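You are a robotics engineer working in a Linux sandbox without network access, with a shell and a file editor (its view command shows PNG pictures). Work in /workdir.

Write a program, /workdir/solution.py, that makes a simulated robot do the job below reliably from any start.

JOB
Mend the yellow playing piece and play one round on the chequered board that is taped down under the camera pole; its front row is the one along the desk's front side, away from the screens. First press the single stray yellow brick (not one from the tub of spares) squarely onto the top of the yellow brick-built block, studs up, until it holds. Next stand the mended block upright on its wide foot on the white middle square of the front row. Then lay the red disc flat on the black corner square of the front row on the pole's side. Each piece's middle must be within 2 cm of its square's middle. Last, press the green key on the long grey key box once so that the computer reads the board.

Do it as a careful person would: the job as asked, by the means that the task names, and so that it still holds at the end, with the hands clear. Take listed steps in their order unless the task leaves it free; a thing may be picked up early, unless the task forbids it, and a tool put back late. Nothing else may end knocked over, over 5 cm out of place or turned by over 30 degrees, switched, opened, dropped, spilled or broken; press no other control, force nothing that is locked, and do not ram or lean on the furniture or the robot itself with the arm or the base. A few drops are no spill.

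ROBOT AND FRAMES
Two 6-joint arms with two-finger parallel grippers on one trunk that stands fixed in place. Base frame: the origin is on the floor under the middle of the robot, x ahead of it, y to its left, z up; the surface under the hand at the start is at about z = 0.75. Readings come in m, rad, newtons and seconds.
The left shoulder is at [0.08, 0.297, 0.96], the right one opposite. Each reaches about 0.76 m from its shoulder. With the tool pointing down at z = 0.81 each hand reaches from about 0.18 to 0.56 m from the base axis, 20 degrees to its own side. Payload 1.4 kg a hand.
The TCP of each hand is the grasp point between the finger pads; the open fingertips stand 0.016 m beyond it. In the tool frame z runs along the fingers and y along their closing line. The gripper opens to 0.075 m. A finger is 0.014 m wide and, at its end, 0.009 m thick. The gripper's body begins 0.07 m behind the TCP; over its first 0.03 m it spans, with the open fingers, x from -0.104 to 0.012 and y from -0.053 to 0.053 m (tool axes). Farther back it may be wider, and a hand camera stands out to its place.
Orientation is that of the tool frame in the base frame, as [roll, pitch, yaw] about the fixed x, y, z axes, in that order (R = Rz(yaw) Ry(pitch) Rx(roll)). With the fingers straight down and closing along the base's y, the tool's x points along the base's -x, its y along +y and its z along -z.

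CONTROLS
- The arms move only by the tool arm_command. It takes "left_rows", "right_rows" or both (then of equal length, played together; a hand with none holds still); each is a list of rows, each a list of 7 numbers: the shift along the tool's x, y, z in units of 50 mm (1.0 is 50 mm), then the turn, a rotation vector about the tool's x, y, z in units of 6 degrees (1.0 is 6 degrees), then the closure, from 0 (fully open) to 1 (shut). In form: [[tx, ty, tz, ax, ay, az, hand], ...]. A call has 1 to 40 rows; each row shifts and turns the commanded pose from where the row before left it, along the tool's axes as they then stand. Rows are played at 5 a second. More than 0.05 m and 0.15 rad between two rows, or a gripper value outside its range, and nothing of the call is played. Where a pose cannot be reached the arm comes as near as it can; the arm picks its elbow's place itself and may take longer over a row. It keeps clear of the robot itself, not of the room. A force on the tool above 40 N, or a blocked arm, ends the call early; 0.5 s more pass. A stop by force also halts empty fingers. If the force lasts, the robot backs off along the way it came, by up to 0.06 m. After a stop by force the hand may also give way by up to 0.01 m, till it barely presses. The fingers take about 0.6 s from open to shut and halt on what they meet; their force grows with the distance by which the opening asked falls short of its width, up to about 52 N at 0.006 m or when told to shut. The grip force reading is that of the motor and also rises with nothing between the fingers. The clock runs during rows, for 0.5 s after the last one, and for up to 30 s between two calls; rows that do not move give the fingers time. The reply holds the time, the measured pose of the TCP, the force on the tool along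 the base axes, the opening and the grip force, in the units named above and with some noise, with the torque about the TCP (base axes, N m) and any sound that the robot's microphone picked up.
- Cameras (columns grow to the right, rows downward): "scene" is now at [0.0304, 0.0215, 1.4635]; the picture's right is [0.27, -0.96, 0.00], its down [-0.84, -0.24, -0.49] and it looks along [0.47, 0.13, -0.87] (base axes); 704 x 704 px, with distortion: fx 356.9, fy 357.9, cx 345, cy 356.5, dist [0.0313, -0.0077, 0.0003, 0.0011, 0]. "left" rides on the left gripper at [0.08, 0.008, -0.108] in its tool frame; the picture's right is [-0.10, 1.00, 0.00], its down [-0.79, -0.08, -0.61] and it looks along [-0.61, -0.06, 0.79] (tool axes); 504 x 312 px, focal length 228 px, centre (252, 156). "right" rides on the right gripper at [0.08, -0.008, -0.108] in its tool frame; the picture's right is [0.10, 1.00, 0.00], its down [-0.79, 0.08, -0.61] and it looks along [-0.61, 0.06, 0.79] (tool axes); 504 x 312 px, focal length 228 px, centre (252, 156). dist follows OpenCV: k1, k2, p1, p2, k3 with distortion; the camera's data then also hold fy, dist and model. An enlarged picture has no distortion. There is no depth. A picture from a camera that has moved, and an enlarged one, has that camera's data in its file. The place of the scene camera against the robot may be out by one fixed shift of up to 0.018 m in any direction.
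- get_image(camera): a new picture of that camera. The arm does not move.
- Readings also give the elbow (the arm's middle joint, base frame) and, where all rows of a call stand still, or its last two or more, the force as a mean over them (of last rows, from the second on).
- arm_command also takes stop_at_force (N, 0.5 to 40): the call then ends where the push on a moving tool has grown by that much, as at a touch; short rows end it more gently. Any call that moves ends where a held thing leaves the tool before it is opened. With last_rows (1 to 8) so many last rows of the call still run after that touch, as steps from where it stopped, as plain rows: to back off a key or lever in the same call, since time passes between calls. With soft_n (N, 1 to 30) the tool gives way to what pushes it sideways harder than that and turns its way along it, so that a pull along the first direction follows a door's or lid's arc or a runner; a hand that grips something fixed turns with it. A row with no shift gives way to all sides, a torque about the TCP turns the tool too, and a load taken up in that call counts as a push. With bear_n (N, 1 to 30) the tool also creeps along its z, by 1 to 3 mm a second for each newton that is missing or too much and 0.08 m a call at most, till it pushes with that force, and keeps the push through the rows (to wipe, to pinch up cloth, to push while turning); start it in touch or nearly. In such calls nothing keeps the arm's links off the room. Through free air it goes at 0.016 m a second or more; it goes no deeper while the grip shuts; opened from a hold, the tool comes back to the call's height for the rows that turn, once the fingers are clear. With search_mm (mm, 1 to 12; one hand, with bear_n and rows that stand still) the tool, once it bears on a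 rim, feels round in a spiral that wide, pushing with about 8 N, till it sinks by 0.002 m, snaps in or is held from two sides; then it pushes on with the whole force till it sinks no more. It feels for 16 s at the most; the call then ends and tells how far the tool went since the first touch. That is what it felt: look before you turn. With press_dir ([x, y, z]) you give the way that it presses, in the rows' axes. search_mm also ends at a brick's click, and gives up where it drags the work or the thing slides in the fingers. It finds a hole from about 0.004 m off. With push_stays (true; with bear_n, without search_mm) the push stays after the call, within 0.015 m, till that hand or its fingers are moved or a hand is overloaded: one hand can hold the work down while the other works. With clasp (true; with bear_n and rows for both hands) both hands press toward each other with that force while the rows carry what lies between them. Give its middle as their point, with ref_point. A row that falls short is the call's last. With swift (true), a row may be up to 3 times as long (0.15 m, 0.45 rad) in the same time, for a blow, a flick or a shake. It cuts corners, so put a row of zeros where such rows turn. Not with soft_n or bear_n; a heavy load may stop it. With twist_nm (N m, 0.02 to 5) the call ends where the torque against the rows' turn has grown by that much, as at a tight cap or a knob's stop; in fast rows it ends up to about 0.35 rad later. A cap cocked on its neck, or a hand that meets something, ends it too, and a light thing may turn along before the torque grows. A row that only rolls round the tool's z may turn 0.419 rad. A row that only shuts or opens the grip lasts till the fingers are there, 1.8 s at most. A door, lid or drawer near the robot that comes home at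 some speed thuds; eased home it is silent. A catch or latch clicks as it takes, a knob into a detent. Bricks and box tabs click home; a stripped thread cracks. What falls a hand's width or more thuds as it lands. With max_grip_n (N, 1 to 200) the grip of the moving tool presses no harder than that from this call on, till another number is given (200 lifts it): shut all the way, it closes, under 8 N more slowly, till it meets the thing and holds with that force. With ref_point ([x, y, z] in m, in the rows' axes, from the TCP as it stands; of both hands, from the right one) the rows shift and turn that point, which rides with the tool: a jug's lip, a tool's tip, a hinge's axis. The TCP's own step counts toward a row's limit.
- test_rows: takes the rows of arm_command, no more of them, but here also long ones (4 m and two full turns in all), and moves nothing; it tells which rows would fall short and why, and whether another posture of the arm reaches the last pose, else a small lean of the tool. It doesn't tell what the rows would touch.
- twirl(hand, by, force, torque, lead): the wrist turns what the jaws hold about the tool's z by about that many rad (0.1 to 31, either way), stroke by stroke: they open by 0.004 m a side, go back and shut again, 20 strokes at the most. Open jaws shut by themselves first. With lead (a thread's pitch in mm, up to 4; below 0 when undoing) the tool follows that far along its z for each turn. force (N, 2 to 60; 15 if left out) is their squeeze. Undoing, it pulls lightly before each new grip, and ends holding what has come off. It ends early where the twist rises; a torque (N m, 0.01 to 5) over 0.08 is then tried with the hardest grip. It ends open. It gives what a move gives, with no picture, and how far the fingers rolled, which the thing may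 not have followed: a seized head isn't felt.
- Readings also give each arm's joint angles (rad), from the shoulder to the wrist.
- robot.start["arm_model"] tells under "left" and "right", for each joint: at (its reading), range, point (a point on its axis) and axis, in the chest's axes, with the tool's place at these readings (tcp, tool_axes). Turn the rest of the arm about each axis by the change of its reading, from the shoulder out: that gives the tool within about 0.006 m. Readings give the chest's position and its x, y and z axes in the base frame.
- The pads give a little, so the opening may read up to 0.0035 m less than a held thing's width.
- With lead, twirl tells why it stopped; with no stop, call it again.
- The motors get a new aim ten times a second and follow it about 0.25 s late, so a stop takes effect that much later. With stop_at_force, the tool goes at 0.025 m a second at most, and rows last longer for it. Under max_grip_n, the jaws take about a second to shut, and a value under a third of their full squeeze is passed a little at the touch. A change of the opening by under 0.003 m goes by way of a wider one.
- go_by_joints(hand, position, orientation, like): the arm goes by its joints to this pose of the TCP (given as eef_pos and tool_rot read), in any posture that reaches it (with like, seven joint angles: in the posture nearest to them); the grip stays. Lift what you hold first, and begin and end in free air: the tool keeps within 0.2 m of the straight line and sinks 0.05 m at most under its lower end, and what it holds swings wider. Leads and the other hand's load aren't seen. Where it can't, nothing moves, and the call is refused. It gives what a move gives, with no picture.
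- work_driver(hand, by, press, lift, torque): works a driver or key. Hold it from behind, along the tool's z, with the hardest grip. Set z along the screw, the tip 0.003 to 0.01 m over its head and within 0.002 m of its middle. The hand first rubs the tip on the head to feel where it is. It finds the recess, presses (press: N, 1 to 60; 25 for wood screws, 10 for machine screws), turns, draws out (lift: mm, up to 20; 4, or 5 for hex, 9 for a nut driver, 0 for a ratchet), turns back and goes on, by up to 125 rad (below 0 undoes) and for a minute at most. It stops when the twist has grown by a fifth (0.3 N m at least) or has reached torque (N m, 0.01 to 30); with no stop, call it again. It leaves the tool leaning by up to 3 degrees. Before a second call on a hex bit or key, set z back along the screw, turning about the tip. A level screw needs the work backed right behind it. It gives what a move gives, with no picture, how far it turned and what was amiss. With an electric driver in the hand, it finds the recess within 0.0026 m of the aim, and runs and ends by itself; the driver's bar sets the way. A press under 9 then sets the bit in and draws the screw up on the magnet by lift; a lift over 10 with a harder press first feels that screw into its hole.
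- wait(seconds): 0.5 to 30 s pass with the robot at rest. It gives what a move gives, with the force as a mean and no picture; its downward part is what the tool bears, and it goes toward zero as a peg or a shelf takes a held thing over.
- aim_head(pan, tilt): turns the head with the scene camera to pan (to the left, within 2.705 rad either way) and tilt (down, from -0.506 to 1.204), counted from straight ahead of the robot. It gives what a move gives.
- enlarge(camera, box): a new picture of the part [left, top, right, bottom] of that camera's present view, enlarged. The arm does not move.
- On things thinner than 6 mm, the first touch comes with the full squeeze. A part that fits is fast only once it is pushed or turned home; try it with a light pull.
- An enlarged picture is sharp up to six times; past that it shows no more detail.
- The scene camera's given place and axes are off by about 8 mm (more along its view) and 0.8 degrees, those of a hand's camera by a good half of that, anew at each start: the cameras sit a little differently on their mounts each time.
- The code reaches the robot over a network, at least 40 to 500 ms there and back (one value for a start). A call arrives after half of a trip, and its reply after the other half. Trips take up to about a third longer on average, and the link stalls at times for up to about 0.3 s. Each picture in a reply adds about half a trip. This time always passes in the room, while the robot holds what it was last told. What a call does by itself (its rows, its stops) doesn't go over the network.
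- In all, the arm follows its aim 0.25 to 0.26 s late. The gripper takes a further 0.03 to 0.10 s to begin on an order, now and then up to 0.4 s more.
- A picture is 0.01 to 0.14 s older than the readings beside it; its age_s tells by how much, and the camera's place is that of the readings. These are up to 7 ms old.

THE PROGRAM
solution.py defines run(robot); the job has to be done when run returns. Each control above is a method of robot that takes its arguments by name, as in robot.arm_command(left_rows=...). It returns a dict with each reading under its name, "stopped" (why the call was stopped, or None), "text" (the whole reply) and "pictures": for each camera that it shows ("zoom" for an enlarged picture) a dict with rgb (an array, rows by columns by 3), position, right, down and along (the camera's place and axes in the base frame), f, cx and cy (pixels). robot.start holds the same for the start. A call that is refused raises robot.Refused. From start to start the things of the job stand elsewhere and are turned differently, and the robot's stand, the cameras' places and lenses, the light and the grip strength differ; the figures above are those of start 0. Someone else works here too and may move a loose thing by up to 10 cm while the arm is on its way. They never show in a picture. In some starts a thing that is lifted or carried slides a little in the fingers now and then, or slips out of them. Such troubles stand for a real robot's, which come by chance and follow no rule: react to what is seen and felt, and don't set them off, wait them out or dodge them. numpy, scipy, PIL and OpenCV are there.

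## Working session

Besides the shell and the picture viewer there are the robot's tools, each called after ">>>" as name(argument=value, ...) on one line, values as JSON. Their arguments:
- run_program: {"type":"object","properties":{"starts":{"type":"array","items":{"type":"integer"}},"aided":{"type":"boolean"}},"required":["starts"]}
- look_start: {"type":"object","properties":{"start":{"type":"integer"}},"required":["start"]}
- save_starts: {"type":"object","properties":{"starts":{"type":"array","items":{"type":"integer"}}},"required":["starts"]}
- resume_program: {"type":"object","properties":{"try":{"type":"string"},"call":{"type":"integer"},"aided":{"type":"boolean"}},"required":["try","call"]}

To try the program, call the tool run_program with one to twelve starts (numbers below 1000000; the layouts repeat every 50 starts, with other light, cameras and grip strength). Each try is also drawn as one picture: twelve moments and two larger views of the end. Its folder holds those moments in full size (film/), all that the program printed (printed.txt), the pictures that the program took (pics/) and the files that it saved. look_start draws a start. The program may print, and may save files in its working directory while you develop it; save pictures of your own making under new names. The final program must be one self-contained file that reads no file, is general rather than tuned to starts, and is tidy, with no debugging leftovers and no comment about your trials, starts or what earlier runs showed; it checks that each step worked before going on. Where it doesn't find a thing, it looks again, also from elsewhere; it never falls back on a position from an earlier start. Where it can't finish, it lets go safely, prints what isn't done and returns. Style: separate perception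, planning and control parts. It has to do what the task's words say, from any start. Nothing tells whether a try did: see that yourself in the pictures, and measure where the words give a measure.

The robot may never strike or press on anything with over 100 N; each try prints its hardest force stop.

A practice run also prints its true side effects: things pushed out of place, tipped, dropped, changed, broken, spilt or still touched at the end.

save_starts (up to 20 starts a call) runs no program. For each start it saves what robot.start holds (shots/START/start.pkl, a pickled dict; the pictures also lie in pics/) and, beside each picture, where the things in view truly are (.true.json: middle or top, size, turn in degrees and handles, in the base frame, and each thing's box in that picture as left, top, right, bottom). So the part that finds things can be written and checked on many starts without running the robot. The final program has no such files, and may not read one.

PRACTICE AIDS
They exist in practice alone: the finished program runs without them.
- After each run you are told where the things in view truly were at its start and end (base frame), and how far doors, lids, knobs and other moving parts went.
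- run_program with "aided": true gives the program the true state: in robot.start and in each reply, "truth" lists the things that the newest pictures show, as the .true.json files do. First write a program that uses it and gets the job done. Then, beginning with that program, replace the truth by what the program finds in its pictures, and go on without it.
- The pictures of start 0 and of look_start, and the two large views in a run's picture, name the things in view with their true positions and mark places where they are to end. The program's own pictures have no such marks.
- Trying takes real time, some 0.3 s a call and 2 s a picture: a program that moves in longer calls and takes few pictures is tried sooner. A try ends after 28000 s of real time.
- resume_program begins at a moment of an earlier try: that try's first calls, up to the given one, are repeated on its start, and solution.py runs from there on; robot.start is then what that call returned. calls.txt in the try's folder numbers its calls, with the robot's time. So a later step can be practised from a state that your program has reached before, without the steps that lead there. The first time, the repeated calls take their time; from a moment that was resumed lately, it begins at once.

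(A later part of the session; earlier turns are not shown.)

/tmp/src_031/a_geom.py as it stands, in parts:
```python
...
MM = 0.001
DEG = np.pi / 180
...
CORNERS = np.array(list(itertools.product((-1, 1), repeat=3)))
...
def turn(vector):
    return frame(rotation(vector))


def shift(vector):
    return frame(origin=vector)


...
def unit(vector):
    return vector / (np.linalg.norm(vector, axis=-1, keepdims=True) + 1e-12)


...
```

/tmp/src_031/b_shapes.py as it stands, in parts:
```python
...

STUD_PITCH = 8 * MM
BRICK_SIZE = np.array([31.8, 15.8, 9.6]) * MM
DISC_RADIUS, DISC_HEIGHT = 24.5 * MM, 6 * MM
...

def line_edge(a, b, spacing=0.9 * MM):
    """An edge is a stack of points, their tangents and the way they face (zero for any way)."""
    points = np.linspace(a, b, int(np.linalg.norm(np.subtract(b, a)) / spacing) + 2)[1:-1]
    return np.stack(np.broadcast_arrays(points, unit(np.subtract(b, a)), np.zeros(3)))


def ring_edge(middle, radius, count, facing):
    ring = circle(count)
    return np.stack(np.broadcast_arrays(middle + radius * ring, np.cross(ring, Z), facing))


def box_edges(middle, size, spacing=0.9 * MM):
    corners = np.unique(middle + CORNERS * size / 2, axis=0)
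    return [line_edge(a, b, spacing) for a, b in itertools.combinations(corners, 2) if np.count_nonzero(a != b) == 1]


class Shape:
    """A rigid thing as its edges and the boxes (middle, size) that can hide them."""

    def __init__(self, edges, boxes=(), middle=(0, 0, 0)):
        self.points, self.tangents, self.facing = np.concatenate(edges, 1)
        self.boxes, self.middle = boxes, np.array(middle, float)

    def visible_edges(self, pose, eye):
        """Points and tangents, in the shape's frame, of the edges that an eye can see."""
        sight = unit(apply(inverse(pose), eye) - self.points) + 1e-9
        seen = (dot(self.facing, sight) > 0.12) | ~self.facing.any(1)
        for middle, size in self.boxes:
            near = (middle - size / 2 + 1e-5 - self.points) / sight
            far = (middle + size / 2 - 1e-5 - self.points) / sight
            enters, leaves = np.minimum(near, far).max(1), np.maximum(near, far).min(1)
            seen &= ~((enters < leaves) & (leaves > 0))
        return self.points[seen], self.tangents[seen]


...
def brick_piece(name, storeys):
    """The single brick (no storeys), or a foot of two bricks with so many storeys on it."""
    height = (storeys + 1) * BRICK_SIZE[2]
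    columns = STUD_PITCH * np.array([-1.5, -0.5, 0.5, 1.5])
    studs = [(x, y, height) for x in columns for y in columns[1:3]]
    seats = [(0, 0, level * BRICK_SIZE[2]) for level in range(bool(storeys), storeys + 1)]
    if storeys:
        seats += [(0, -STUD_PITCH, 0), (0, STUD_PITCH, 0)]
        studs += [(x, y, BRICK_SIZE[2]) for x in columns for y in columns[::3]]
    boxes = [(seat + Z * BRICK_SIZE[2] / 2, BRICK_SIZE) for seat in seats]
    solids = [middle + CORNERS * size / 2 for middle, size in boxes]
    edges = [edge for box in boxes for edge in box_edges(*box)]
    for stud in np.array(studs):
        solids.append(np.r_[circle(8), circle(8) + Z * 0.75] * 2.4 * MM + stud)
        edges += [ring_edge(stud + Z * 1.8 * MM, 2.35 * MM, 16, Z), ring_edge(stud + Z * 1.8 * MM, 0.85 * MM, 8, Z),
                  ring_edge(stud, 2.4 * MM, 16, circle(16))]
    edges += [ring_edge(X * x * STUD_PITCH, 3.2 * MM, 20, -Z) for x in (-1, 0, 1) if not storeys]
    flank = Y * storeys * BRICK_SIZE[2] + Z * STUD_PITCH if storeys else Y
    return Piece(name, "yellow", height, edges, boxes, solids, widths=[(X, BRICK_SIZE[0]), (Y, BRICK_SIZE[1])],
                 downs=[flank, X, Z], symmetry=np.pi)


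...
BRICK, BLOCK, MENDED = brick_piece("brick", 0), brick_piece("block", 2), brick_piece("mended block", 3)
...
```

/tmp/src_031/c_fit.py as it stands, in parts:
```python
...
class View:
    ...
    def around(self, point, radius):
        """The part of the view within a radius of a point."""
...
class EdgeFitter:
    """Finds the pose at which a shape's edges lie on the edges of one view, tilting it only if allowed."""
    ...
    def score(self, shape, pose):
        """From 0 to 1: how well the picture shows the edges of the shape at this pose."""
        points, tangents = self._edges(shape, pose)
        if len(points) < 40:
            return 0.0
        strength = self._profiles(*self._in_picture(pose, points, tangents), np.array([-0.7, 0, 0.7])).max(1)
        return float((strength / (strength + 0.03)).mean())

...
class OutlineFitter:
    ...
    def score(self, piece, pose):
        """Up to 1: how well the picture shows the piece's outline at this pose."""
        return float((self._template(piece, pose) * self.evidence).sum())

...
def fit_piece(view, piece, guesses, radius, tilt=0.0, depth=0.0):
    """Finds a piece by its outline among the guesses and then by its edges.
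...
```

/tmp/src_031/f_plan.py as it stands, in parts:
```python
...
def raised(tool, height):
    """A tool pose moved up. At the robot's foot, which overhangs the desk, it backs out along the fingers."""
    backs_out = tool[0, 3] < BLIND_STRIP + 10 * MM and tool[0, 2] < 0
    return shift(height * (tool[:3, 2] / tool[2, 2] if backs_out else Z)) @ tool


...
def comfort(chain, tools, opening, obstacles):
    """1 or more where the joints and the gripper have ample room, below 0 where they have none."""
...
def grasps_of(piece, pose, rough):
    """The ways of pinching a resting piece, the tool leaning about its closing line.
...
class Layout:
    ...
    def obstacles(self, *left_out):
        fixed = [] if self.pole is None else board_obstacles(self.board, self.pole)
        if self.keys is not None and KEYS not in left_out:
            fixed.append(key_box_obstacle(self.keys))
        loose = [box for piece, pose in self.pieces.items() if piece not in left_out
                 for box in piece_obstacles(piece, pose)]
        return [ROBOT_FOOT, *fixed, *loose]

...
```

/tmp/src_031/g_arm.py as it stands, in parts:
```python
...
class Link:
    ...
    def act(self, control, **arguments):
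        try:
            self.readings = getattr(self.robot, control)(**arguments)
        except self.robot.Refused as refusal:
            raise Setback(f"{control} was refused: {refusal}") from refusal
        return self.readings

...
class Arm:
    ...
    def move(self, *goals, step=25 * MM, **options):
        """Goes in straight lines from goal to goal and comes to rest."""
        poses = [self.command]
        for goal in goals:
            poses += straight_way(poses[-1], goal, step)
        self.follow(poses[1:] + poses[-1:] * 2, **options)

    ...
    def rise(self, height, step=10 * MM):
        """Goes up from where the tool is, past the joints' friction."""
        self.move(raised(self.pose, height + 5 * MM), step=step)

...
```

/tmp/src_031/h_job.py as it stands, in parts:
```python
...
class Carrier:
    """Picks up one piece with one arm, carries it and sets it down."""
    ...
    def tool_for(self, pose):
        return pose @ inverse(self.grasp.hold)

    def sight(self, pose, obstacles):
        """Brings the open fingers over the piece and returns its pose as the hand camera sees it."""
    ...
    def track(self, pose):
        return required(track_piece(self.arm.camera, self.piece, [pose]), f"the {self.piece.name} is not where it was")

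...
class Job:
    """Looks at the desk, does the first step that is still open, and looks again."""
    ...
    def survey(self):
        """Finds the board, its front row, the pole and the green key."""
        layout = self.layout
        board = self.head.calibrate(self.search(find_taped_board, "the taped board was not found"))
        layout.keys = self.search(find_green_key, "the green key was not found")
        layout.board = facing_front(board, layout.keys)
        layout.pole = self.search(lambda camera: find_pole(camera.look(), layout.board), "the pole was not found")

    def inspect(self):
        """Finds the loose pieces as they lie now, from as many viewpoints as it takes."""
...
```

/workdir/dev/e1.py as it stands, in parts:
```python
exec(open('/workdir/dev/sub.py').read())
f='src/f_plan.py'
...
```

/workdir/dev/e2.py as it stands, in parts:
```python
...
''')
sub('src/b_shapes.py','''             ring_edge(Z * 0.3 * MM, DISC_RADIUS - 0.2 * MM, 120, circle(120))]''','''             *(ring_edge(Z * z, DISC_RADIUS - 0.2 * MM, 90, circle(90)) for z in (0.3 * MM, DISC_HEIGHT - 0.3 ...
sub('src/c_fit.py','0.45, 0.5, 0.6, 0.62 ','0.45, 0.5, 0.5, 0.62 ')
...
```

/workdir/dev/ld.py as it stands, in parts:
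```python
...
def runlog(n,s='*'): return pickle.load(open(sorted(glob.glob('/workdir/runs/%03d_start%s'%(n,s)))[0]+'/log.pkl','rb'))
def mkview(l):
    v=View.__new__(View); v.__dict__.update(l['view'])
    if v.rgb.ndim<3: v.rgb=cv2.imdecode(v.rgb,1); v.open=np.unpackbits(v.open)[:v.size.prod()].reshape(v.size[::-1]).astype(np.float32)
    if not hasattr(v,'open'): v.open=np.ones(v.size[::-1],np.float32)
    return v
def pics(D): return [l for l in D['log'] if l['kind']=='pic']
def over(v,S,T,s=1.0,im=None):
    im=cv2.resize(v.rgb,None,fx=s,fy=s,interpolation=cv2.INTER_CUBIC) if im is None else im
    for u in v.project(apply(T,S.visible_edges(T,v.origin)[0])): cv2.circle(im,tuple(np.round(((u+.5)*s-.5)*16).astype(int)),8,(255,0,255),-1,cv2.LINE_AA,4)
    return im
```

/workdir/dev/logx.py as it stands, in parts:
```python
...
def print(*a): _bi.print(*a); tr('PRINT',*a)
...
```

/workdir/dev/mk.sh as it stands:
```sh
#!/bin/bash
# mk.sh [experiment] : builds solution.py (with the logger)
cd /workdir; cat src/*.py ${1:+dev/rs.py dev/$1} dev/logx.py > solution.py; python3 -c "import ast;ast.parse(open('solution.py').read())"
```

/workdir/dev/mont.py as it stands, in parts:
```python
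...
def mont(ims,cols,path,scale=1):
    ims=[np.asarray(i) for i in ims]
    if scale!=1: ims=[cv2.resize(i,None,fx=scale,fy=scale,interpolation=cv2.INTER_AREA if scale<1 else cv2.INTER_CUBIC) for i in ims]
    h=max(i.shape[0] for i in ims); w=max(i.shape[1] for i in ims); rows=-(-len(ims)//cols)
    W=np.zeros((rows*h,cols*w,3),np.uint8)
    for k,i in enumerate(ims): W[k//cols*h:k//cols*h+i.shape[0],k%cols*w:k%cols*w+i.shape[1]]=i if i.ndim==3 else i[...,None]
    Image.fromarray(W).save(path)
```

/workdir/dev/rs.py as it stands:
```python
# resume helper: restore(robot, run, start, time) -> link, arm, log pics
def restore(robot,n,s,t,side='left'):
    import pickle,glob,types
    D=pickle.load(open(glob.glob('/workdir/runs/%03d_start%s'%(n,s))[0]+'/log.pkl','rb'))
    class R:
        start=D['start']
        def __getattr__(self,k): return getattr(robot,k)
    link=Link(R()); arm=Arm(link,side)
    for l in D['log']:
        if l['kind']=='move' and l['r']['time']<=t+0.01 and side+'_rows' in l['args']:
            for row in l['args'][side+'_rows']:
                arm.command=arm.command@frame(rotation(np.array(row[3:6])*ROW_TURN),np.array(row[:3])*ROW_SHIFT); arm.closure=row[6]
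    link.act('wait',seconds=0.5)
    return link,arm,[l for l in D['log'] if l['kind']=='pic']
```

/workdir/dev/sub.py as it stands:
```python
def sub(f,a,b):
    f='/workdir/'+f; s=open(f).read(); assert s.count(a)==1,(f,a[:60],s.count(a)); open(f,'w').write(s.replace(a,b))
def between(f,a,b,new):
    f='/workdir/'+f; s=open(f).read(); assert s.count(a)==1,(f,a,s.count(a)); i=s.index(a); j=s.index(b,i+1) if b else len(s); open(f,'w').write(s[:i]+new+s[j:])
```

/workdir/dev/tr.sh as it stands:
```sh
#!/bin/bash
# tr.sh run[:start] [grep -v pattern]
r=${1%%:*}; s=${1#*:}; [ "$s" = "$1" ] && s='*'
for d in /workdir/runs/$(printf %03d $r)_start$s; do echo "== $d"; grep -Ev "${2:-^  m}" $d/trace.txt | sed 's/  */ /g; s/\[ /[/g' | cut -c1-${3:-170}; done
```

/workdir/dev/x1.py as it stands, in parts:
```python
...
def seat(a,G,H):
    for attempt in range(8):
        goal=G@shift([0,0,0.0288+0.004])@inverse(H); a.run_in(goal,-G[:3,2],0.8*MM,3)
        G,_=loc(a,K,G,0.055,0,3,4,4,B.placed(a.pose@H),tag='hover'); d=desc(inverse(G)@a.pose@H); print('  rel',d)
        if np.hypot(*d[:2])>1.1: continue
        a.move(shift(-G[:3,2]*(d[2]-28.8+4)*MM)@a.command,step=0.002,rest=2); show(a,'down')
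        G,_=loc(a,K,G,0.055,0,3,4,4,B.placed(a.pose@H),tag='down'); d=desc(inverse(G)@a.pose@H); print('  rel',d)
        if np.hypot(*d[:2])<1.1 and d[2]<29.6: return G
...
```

View /workdir/runs/031_start28/film.png

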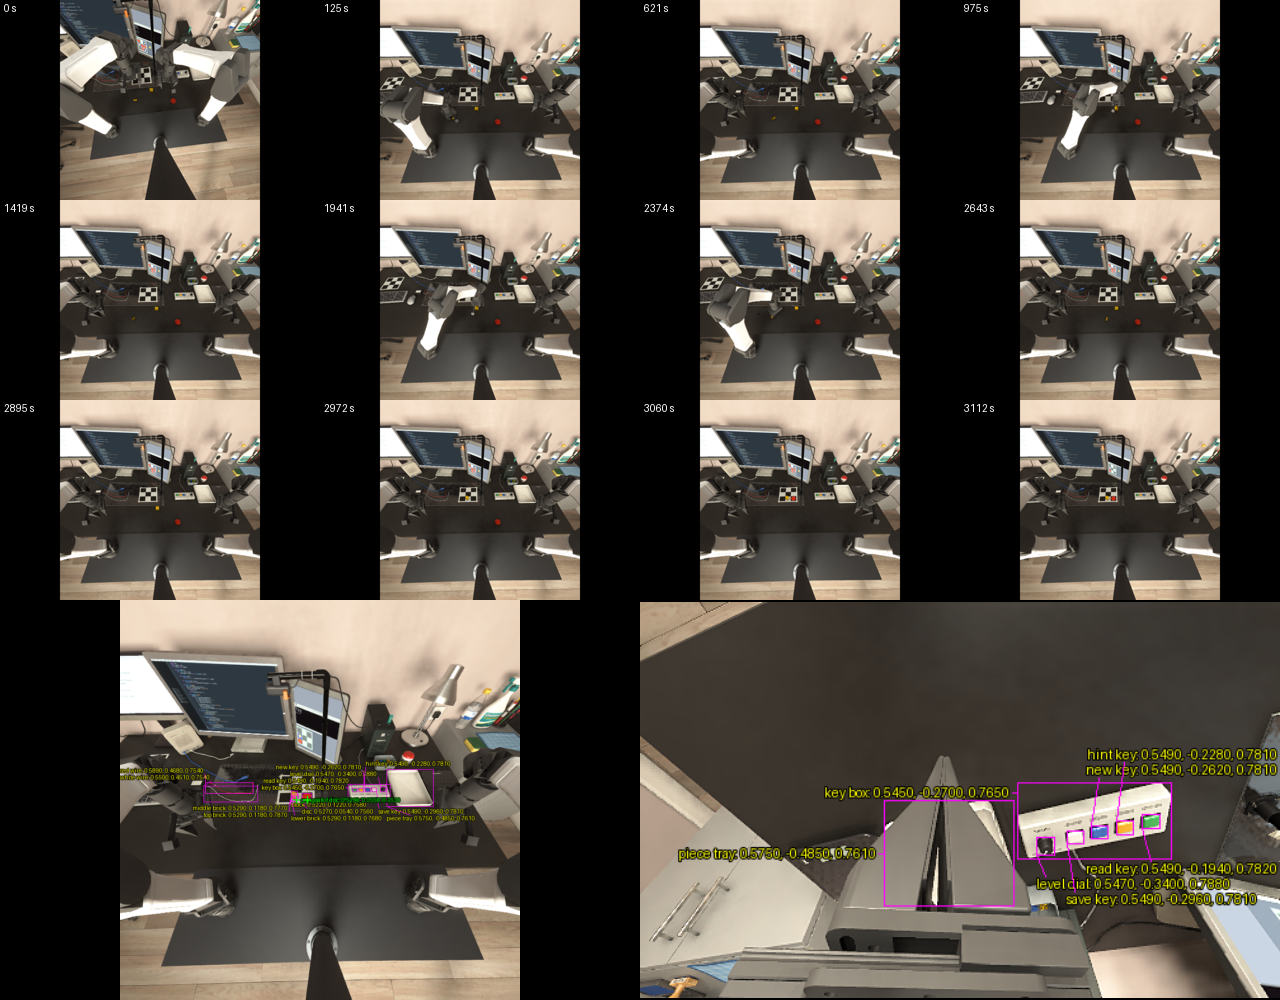

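```bash
cd /workdir; sed -n 25,50p runs/031_start28/calls.txt; dev/tr.sh 31:28 'zzz' 150 | grep -B3 -A6 INJECT; dev/tr.sh 31:28 '^  m' 150 | grep "find_pieces e.* BRICK"
```

```text
25 54.1 s arm_command
26 56.8 s arm_command
27 59.5 s arm_command
28 59.9 s enlarge
29 62.5 s arm_command
30 62.9 s enlarge
31 65.0 s arm_command
32 66.6 s arm_command
33 69.0 s arm_command
34 69.5 s enlarge
35 72.9 s arm_command
36 74.9 s arm_command
37 77.0 s arm_command
38 78.9 s arm_command
39 81.8 s arm_command
40 89.7 s arm_command
41 91.3 s aim_head
42 91.7 s get_image
43 92.4 s get_image
44 93.3 s enlarge
45 97.5 s enlarge
46 101.8 s enlarge
47 108.4 s arm_command
48 108.9 s get_image
49 109.7 s enlarge
50 112.0 s arm_command
 m33 l rise<pick_up t69 [318.2 179.1 802.6] F-2.5 op14.6 
 p14 gauge_hold edges BRICK 0.75 [317.8 180.4 783.1 0.7 1.4 89.7]
gauge_hold [-1. -0. -19.5 -0. -0.2 -180. ]
PRINT INJECT tipbr45
 m35 l carry_over<approach t73 [320. 177.3 808.4] F1.5 op14.6 
 m36 l set_opening<carry_over t75 [320.2 177.7 808.4] F0.1 op35.4 
 m37 l rise<carry_over t77 [319.6 178.4 829.3] F-2.5 op35.4 
PRINT Setback: injected
 m38 l rise<give_up t79 [318.6 180.1 849.9] F-2.4 op0.3 
 m39 l rise<release t82 [317.9 182.9 909.5] F-2.1 op0.3 
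 p8 find_pieces e102 o0.94 up1.0 BRICK 0.77 [324.5 175.8 740.6 0. -0. 91.2]
 p17 find_pieces e105 o0.94 up1.0 BRICK 0.74 [322.7 232.8 741.7 -0. -0. 136.2]
 p116 find_pieces e100 o0.92 up1.0 BRICK 0.74 [317.4 231.1 742.8 -0. -0. 135.8]
 p130 find_pieces e108 o0.93 up1.0 BRICK 0.72 [317.7 230.2 743.9 -0. -0. 135.8]
 p232 find_pieces e106 o0.94 up1.0 BRICK 0.73 [316.2 229. 742.7 -0. -0. 135.4]
 p238 find_pieces e105 o0.94 up1.0 BRICK 0.73 [316.2 229.1 742.6 -0. -0. 135.3]
 p248 find_pieces e107 o0.94 up1.0 BRICK 0.73 [314.6 229.5 743.2 -0. 0. 134.5]
 p369 find_pieces e112 o0.92 up1.0 BRICK 0.72 [314.2 228.5 743.9 -0. -0. 133.7]
 p382 find_pieces e106 o0.92 up1.0 BRICK 0.72 [316.2 229.1 743.1 -0. -0. 133.9]
 p392 find_pieces e102 o0.93 up1.0 BRICK 0.73 [316.4 228.1 742.9 0. -0. 134. ]
 p416 find_pieces e100 o0.94 up1.0 BRICK 0.72 [315.8 228. 743.8 0. -0. 133.8]
 p429 find_pieces e105 o0.93 up-1.0 BRICK 0.94 [315.5 228.4 752.7 -0.1 0.1 133.9]
 p439 find_pieces e111 o0.90 up0.0 BRICK 0.80 [311.6 112.6 743. 56.7 -8.2 171.7]
 p450 find_pieces e105 o0.90 up1.0 BRICK 0.74 [304.2 106.7 743.1 0. -0. 174. ]
```

```bash
cd /workdir; cat > dev/x22.py <<'EOF'
def _job(robot,s):
    import pickle
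    S=pickle.load(open('/workdir/shots/%d/start.pkl'%s,'rb'))
    class R:
        start=S
        def __getattr__(self,k): return getattr(robot,k)
    job=Job(R()); job.link.act('wait',seconds=0.5)
    for a in job.arms.values(): a.command=a.pose
    return job
def run(robot):
    job=_job(robot,28); job.survey(); job.inspect(); L=job.layout
    for grasp in [g for g in grasps_of(BRICK,L.pieces[BRICK],False) if g.cost<1e-6]:
        c=Carrier(job.arms['left'],BRICK,grasp)
        if comfort(c.arm.chain,c.tool_for(L.pieces[BRICK])[None],0.04,L.obstacles(BRICK))[0]>0.5:
            try:
                p=c.sight(L.pieces[BRICK],L.obstacles()); c.arm.move(raised(c.tool_for(p),20*MM)); c.track(p); c.arm.rise(50*MM)
            except Setback as e: print(e)
EOF
dev/mk.sh x22.py
```

```text
(no output)
```

>>> resume_program(try="031_start28", call=40)

```text
start 28: the program ran to its end; ended at 167 s after 43 calls; force stops 0; side effects: block/cap tipped; picture: runs/032_start28/film.png
truly, at the start (base frame, m): middle brick middle [0.407, 0.023, 0.774], turned -99.0 degrees; block middle [0.399, 0.024, 0.755], turned -99.0 degrees; front centre square top [0.529, 0.113, 0.753], turned -90.0 degrees; disc middle [0.273, -0.164, 0.753], turned -37.0 degrees; front right square top [0.529, 0.055, 0.753], turned -90.0 degrees; read key middle [0.549, -0.194, 0.782], slid to -0.0 (shut 0.0, open 0.002); lower brick middle [0.407, 0.023, 0.764], turned -99.0 degrees; foot brick middle [0.415, 0.022, 0.755], turned -99.0 degrees; top brick middle [0.32, 0.18, 0.755], turned -90.0 degrees; hint key middle [0.549, -0.228, 0.781], slid to -0.0 (shut 0.0, open 0.002); new key middle [0.549, -0.262, 0.781], slid to -0.0 (shut 0.0, open 0.002); key box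 middle [0.545, -0.27, 0.765], turned -90.0 degrees; camera shutter middle [0.573, 0.091, 1.225], slid to 0.022 (shut 0.0, open 0.022); save key middle [0.549, -0.296, 0.781], slid to -0.0 (shut 0.0, open 0.002); level dial middle [0.547, -0.34, 0.788], turned to 0.0 degrees (shut 0.0, open 70.0); camera lead middle [0.709, -0.176, 1.079]
truly, at the end (base frame, m): middle brick middle [0.407, 0.023, 0.774], turned -99.0 degrees; block middle [0.399, 0.024, 0.755], turned -99.0 degrees; front centre square top [0.529, 0.113, 0.753], turned -90.0 degrees; disc middle [0.273, -0.164, 0.753], turned -37.0 degrees; front right square top [0.529, 0.055, 0.753], turned -90.0 degrees; read key middle [0.549, -0.194, 0.782], slid to -0.0 (shut 0.0, open 0.002); top brick middle [0.321, 0.232, 0.755], turned 96.0 degrees; lower brick middle [0.407, 0.023, 0.764], turned -99.0 degrees; level dial middle [0.547, -0.34, 0.788], turned to 0.0 degrees (shut 0.0, open 70.0); save key middle [0.549, -0.296, 0.781], slid to -0.0 (shut 0.0, open 0.002); new key middle [0.549, -0.262, 0.781], slid to -0.0 (shut 0.0, open 0.002); key box middle [0.545, -0.27, 0.765], turned -90.0 degrees; hint key middle [0.549, -0.228, 0.781], slid to -0.0 (shut 0.0, open 0.002); piece tray middle [0.575, -0.485, 0.761], turned -90.0 degrees; blue data plug middle [0.669, 0.409, 0.758], turned -62.0 degrees
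truly, parts that move: read key slides from 0 (shut) to 2 (open) mm: -0 at the start, -0 to -0 on the way, -0 at the end; hint key slides from 0 (shut) to 2 (open) mm: -0 at the start, -0 to -0 on the way, -0 at the end; new key slides from 0 (shut) to 2 (open) mm: -0 at the start, -0 to -0 on the way, -0 at the end; camera shutter slides from 0 (shut) to 22 (open) mm: 22 at the start, 22 to 22 on the way, 22 at the end; save key slides from 0 (shut) to 2 (open) mm: -0 at the start, -0 to -0 on the way, -0 at the end; level dial turns from 0 (shut) to 70 (open) degrees: 0 at the start, 0 to 0 on the way, 0 at the end
```

```bash
cd /workdir; dev/tr.sh 32:28 '^  m|is_taped|DISC NONE' 150 | tail -22; python3 dev/w.py 32:28 7-22 4 0.8 n
```

```text
calibrate_mount [78.6 11.3 -105.1]
calibrate_mount [71.8 0.3 -102.7]
 p1 find_taped_board board BOARD 0.93 [585.7 107.8 762.3 -0.4 -0.1 1.2]
 p3 find_green_key edges KEYS 0.49 [752.9 -394.5 786.1 2.8 -6.9 87.5]
 p4 find_green_key edges KEYS 0.85 [559.1 -194.8 776.4 -1. 1.3 -89.7]
facing_front [590.1 112.5 753. -0. -0. 1.2]
find_pole [-0. -144. -0.]
 p7 find_pieces BRICK NONE ['0.69', '0.67', '0.61', '0.70']
 p7 find_pieces e215 o0.91 up1.0 BLOCK 0.74 [414.2 19.7 742.8 -0. -0. 81.9]
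 p7 find_pieces e133 o0.83 up1.0 MENDED 0.69 [417.4 20.1 727.2 0. -0. 82.2]
 p8 find_pieces e97 o0.88 up1.0 BRICK 0.71 [324.3 228.4 739.9 0. -0. 97.7]
 p8 find_pieces BLOCK NONE ['0.44', '0.49', '0.32', '0.34']
 p8 find_pieces MENDED NONE ['0.38', '0.38', '0.33', '0.45']
 p10 find_pieces e70 o0.94 up1.0 DISC 0.89 [278.3 -167.2 756.6 0. -0. 0. ]
explain_fits block [410.5 19.5 750. 0. 0. 81.9]; brick [320.3 225.1 750. -0. 0. 97.7]; disc [280.5 -168.8 750. -0. 0. 0. ]
 p12 sight_piece e76 o0.91 up1.0 BRICK 0.71 [320. 231.7 748.6 0.3 -0.1 96. ]
 p13 track_piece e58 o0.90 up1.0 BRICK 0.60 [321.2 232.4 748.3 0. 0.2 96. ]
 p15 sight_piece e86 o0.91 up1.0 BRICK 0.74 [319.9 232.6 748.8 0.1 -0.7 95.9]
 p16 track_piece e33 o0.74 up1.0 BRICK 0.63 [320.5 231. 750. -1.3 -0.9 96. ]
 p18 sight_piece e73 o0.86 up1.0 BRICK 0.72 [320.1 231.3 749.1 0.2 1.5 95.9]
 p19 track_piece e29 o0.74 up1.0 BRICK 0.63 [320.6 233.5 751.6 2.4 3.5 95.9]
cpu 10
```

View /workdir/dev/m1.png

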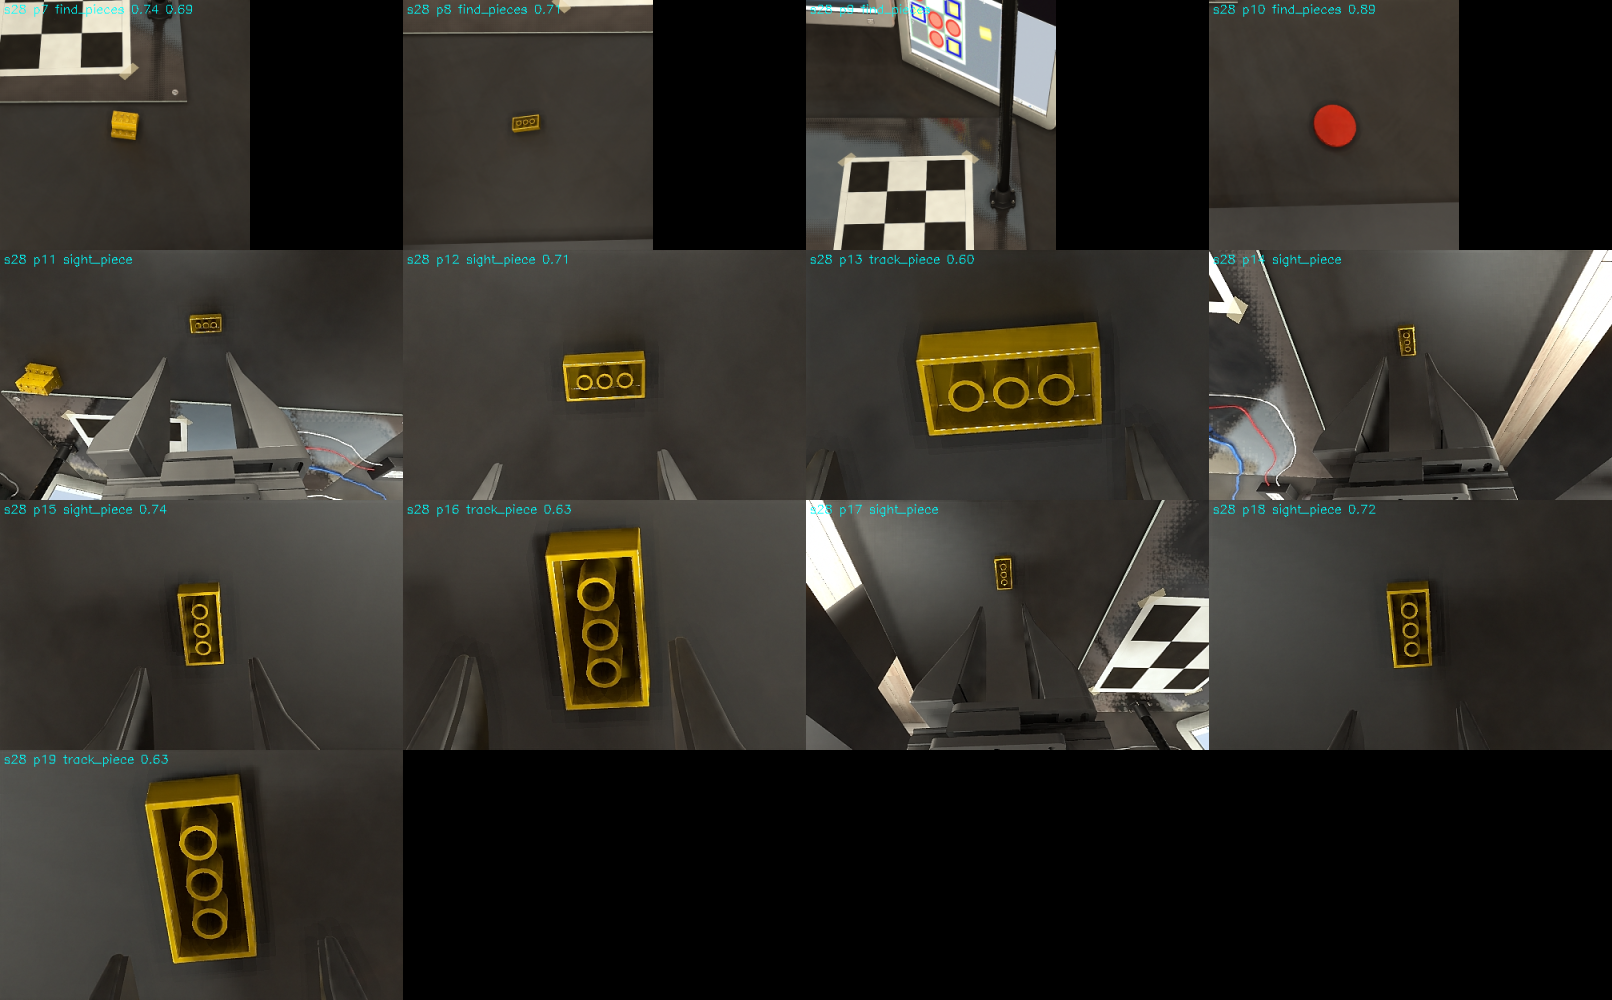

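```bash
cd /workdir; cat > /tmp/e4.py <<'EOF'
exec(open('/workdir/dev/sub.py').read())
b='src/b_shapes.py'
between(b,'def line_edge(','def ring_edge','''def line_edge(a, b, spacing, facing):
    """An edge is a stack of points, their tangents and the way they face (zero for any way)."""
    points = np.linspace(a, b, int(np.linalg.norm(b - a) / spacing) + 2)[1:-1]
    return np.stack(np.broadcast_arrays(points, unit(b - a), facing))


''')
between(b,'def box_edges(','class Shape','''def box_edges(middle, size, spacing=0.9 * MM, facing=0 * Z):
    corners = np.unique(middle + CORNERS * size / 2, axis=0)
    return [line_edge(a, b, spacing, facing) for a, b in itertools.combinations(corners, 2)
            if np.count_nonzero(a != b) == 1]


''')
sub(b,'''    edges += [ring_edge(X * x * STUD_PITCH, 3.2 * MM, 20, -Z) for x in (-1, 0, 1) if not storeys]
''','''    for seat in np.array([seat for seat in seats if seat[2] == 0]):
        edges += box_edges(seat, (BRICK_SIZE - 2 * BRICK_WALL) * (X + Y), facing=-Z)
        edges += [ring_edge(seat + X * x * STUD_PITCH, radius * MM, 20, -Z) for x in (-1, 0, 1) for radius in (2.4, 3.2)]
''')
sub(b,'''STUD_PITCH = 8 * MM
''','''STUD_PITCH, BRICK_WALL = 8 * MM, 1.3 * MM
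''')
EOF
python3 /tmp/e4.py; cat > /tmp/d2.py <<'EOF'
exec(open('/workdir/dev/ld.py').read())
P=pics(runlog(32,28)); ims=[]
for i in (8,13,16,19):
    l=P[i]; v=mkview(l); T=l['fits'][0][1]; F=T@shift(Z*BRICK.height)@turn(X*np.pi)
    U,e=fit_piece(v,BRICK,[F],8*MM,0 if i==8 else 3*DEG,0 if i==8 else 4*MM); print(i,e,EdgeFitter(v).score(BRICK,U),len(BRICK.visible_edges(U,v.origin)[0]))
    w=v.around(U[:3,3],0.022); ims.append(cv2.resize(over(w,BRICK,U,600/w.size.max()),(500,500)))
    if i>8:
        for wall in (1.0,1.2,1.4,1.6):
            S=Shape(box_edges(np.zeros(3),(BRICK_SIZE-2*wall*MM)*(X+Y))); print('  wall',wall,'%.3f'%EdgeFitter(v).score(S,U),end='')
        for r in (2.2,2.4,2.6,3.0,3.2,3.4):
            S=Shape([ring_edge(X*x*STUD_PITCH,r*MM,20,-Z) for x in(-1,0,1)]); print('  r',r,'%.3f'%EdgeFitter(v).score(S,U),end='')
        print()
mont(ims,4,'/workdir/dev/m1.png',0.8)
EOF
python3 /tmp/d2.py
```

```text
8 154.5603988802346 0.9298319844193955 398
13 134.82836521292572 0.9296201124210581 371
  wall 1.0 0.889  wall 1.2 0.909  wall 1.4 0.900  wall 1.6 0.795  r 2.2 0.944  r 2.4 0.945  r 2.6 0.926  r 3.0 0.930  r 3.2 0.942  r 3.4 0.934
16 73.48507124805207 0.9266128710199563 398
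  wall 1.0 0.908  wall 1.2 0.920  wall 1.4 0.908  wall 1.6 0.738  r 2.2 0.946  r 2.4 0.946  r 2.6 0.927  r 3.0 0.928  r 3.2 0.942  r 3.4 0.940
19 65.92453197916339 0.9285062534053138 398
  wall 1.0 0.913  wall 1.2 0.929  wall 1.4 0.910  wall 1.6 0.744  r 2.2 0.946  r 2.4 0.946  r 2.6 0.927  r 3.0 0.931  r 3.2 0.946  r 3.4 0.943
```

View /workdir/dev/m1.png

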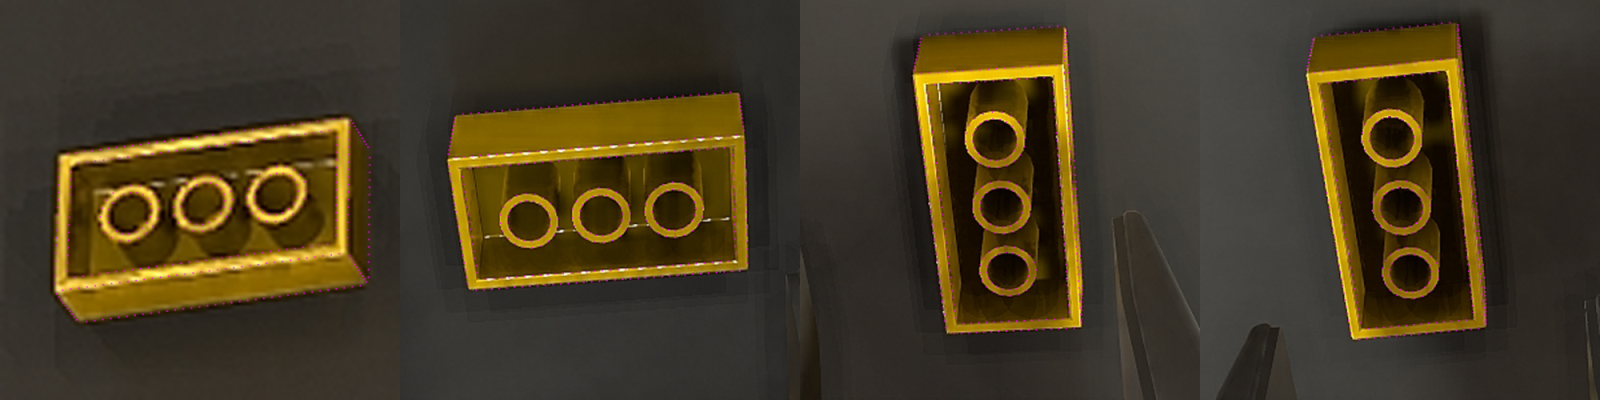

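```bash
cd /workdir; sed -i 's/STUD_PITCH, BRICK_WALL = 8 \* MM, 1.3 \* MM/STUD_PITCH, BRICK_WALL = 8 * MM, 1.2 * MM/' src/b_shapes.py; cat > dev/t24.py <<'EOF'
# t24.py dirs : for each yellow spot of the logged searches, the best and the second-best reading (piece, attitude)
exec(open('/workdir/dev/ld.py').read())
def att(T): return 'up' if T[2,2]>.9 else 'down' if T[2,2]<-.9 else 'end' if abs(T[2,0])>.9 else 'side'
def one(d):
    out=[]; seen=[]
    for l in pics(pickle.load(open(d+'/log.pkl','rb'))):
        if l['tag']!='find_pieces' or not [f for f in l['fits'] if f[2]!='DISC']: continue
        key=(np.round(l['at'][0],3),)
        if any(np.linalg.norm(l['at'][0]-s)<0.003 for s in seen): continue
        seen.append(l['at'][0]); v=mkview(l); R=[]; whole=[]
        for what,name,a,kw in l['calls']:
            p=globals()[name]; G=a[0]; T,e=fit_piece(v,p,G,*a[1:],**kw)
            if T is not None: whole.append((e,name+'/'+att(T)))
            if name=='BRICK' or T is not None:
              for k in('up','down','end','side'):
                T,e=fit_piece(v,p,[g for g in G if att(g)==k],*a[1:],**kw)
                if T is not None: R.append((e,name+'/'+k))
        R.sort(reverse=True); out.append((d[5:],l['i'],l['cam'][0],max(whole,default=(0,'-')),R[:2]))
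    return out
if __name__=='__main__':
    from multiprocessing import Pool
    cv2.setNumThreads(1)
    with Pool(2) as p: R=[x for o in p.map(one,sys.argv[1:],1) for x in o]
    pickle.dump(R,open('/tmp/t24.pkl','wb')); print(len(R))
    for d,i,c,w,r in R:
        r=r+[(0,'-')]*2
        if w[1]!=r[0][1] or r[1][0]>0.7*r[0][0] or '/up' not in w[1]: print(d,i,c,'%s %.0f |'%w[::-1],'%s %.0f'%r[0][::-1],'%s %.0f'%r[1][::-1])
EOF
time python3 dev/t24.py $(for d in runs/03[012]_* runs/029_*; do [ -f $d/log.pkl ] && echo $d; done)
```

```text
125
030_start22 7 s BRICK/up 112 | BRICK/up 112 BRICK/down 79
030_start26 8 s BRICK/up 93 | BRICK/up 93 BRICK/down 70
030_start32 6 s BRICK/up 85 | BRICK/up 85 BRICK/down 77
030_start33 7 s BRICK/up 104 | BRICK/up 104 BRICK/down 81
030_start33 8 s BLOCK/up 144 | BLOCK/up 144 MENDED/up 124
030_start35 7 s BLOCK/up 160 | BLOCK/up 160 BLOCK/down 122
030_start35 8 s BRICK/up 91 | BRICK/down 96 BRICK/up 91
030_start35 37 s MENDED/up 173 | MENDED/up 173 MENDED/down 134
030_start36 8 s BRICK/up 118 | BRICK/up 118 BRICK/down 93
030_start37 7 s BRICK/up 114 | BRICK/up 114 BRICK/down 103
030_start50 8 s BRICK/up 110 | BRICK/up 110 BRICK/down 87
030_start51 7 s BLOCK/up 223 | BLOCK/up 223 MENDED/up 165
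030_start51 8 s BRICK/up 84 | BRICK/up 84 BRICK/down 75
030_start61 6 s BRICK/up 110 | BRICK/up 110 BRICK/down 91
030_start74 6 s BRICK/up 86 | BRICK/up 86 BRICK/down 78
031_start12 8 s BRICK/up 100 | BRICK/up 100 BRICK/down 91
031_start12 38 s MENDED/side 181 | MENDED/side 174 BLOCK/side 35
031_start16 7 s BRICK/up 116 | BRICK/up 116 BRICK/down 84
031_start20 8 s BRICK/up 116 | BRICK/up 116 BRICK/down 91
031_start20 35 s MENDED/end 274 | MENDED/end 253 - 0
031_start29 7 s BRICK/up 117 | BRICK/up 117 BRICK/down 98
031_start29 17 s BRICK/side 54 | BRICK/side 60 BRICK/end 13
031_start29 27 s BRICK/up 99 | BRICK/up 99 BRICK/down 89
031_start3 7 s BRICK/up 101 | BRICK/up 101 BRICK/down 85
032_start28 7 s BLOCK/up 215 | BLOCK/up 215 BLOCK/down 151
032_start28 8 s BRICK/down 155 | BRICK/down 152 BRICK/up 97
029_start20 8 s BRICK/up 84 | BRICK/up 84 BRICK/down 76
029_start25 7 s BRICK/up 96 | BRICK/up 96 BRICK/down 81
029_start26 8 s BRICK/up 108 | BRICK/up 108 BRICK/down 85
029_start28 36 s MENDED/up 270 | MENDED/up 270 MENDED/down 250
029_start29 7 s BRICK/up 115 | BRICK/up 115 BRICK/down 99
029_start31 7 s BRICK/up 103 | BRICK/up 103 BRICK/down 95
029_start32 6 s BRICK/up 76 | BRICK/up 76 BRICK/down 74
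029_start33 8 s BLOCK/up 143 | BLOCK/up 143 MENDED/up 121
029_start33 43 s MENDED/up 227 | MENDED/up 227 MENDED/down 190
029_start51 8 s BRICK/up 120 | BRICK/up 120 BRICK/down 91
real	5m11.845s
user	9m52.940s
sys	0m7.948s
```

```bash
cd /workdir; ls; wc -l src/*.py; ls dev runs | head -100
```

```text
dev
old
pics
runs
shots
solution.py
src
start0
  100 src/a_geom.py
  164 src/b_shapes.py
  350 src/c_fit.py
  218 src/d_find.py
   85 src/e_chain.py
  263 src/f_plan.py
  235 src/g_arm.py
  379 src/h_job.py
 1794 total
dev:
__pycache__
an1.py
an2.py
an3.py
e1.py
e2.py
exp.py
fing.py
fing2.py
fing3.py
finger.pkl
fit.py
fit2.py
kin.py
lay.py
ld.py
lib.py
logx.py
m1.png
m2.png
mk.sh
mkf.py
mont.py
pl.py
reg.py
rp.py
rs.py
seat.py
seat.sh
sub.py
summ.py
t1.py
t10.py
t11.py
t12.py
t13.py
t14.py
t15.py
t16.py
t17.py
t18.py
t19.py
t2.py
t20.py
t21.py
t22.py
t23.py
t24.py
t3.py
t4.py
t5.py
t6.py
t7.py
t8.py
t9.py
tr.sh
v.py
w.py
x0.py
x1.py
x2.py
x20.py
x21.py
x22.py
x3.py
x4.py
x5.py
x6.py
xf.py
xf_gen.py

runs:
003_start0
004_start0
005_start0
006_start0
007_start0
008_start0
009_start0
010_start0
011_start0
011_start1
011_start25
012_start0
012_start25
013_start0
014_start11
014_start23
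015_start0
015_start11
015_start23
015_start27
015_start30
015_start38
016_start0
017_start0
018_start0
019_start0
020_start0
```

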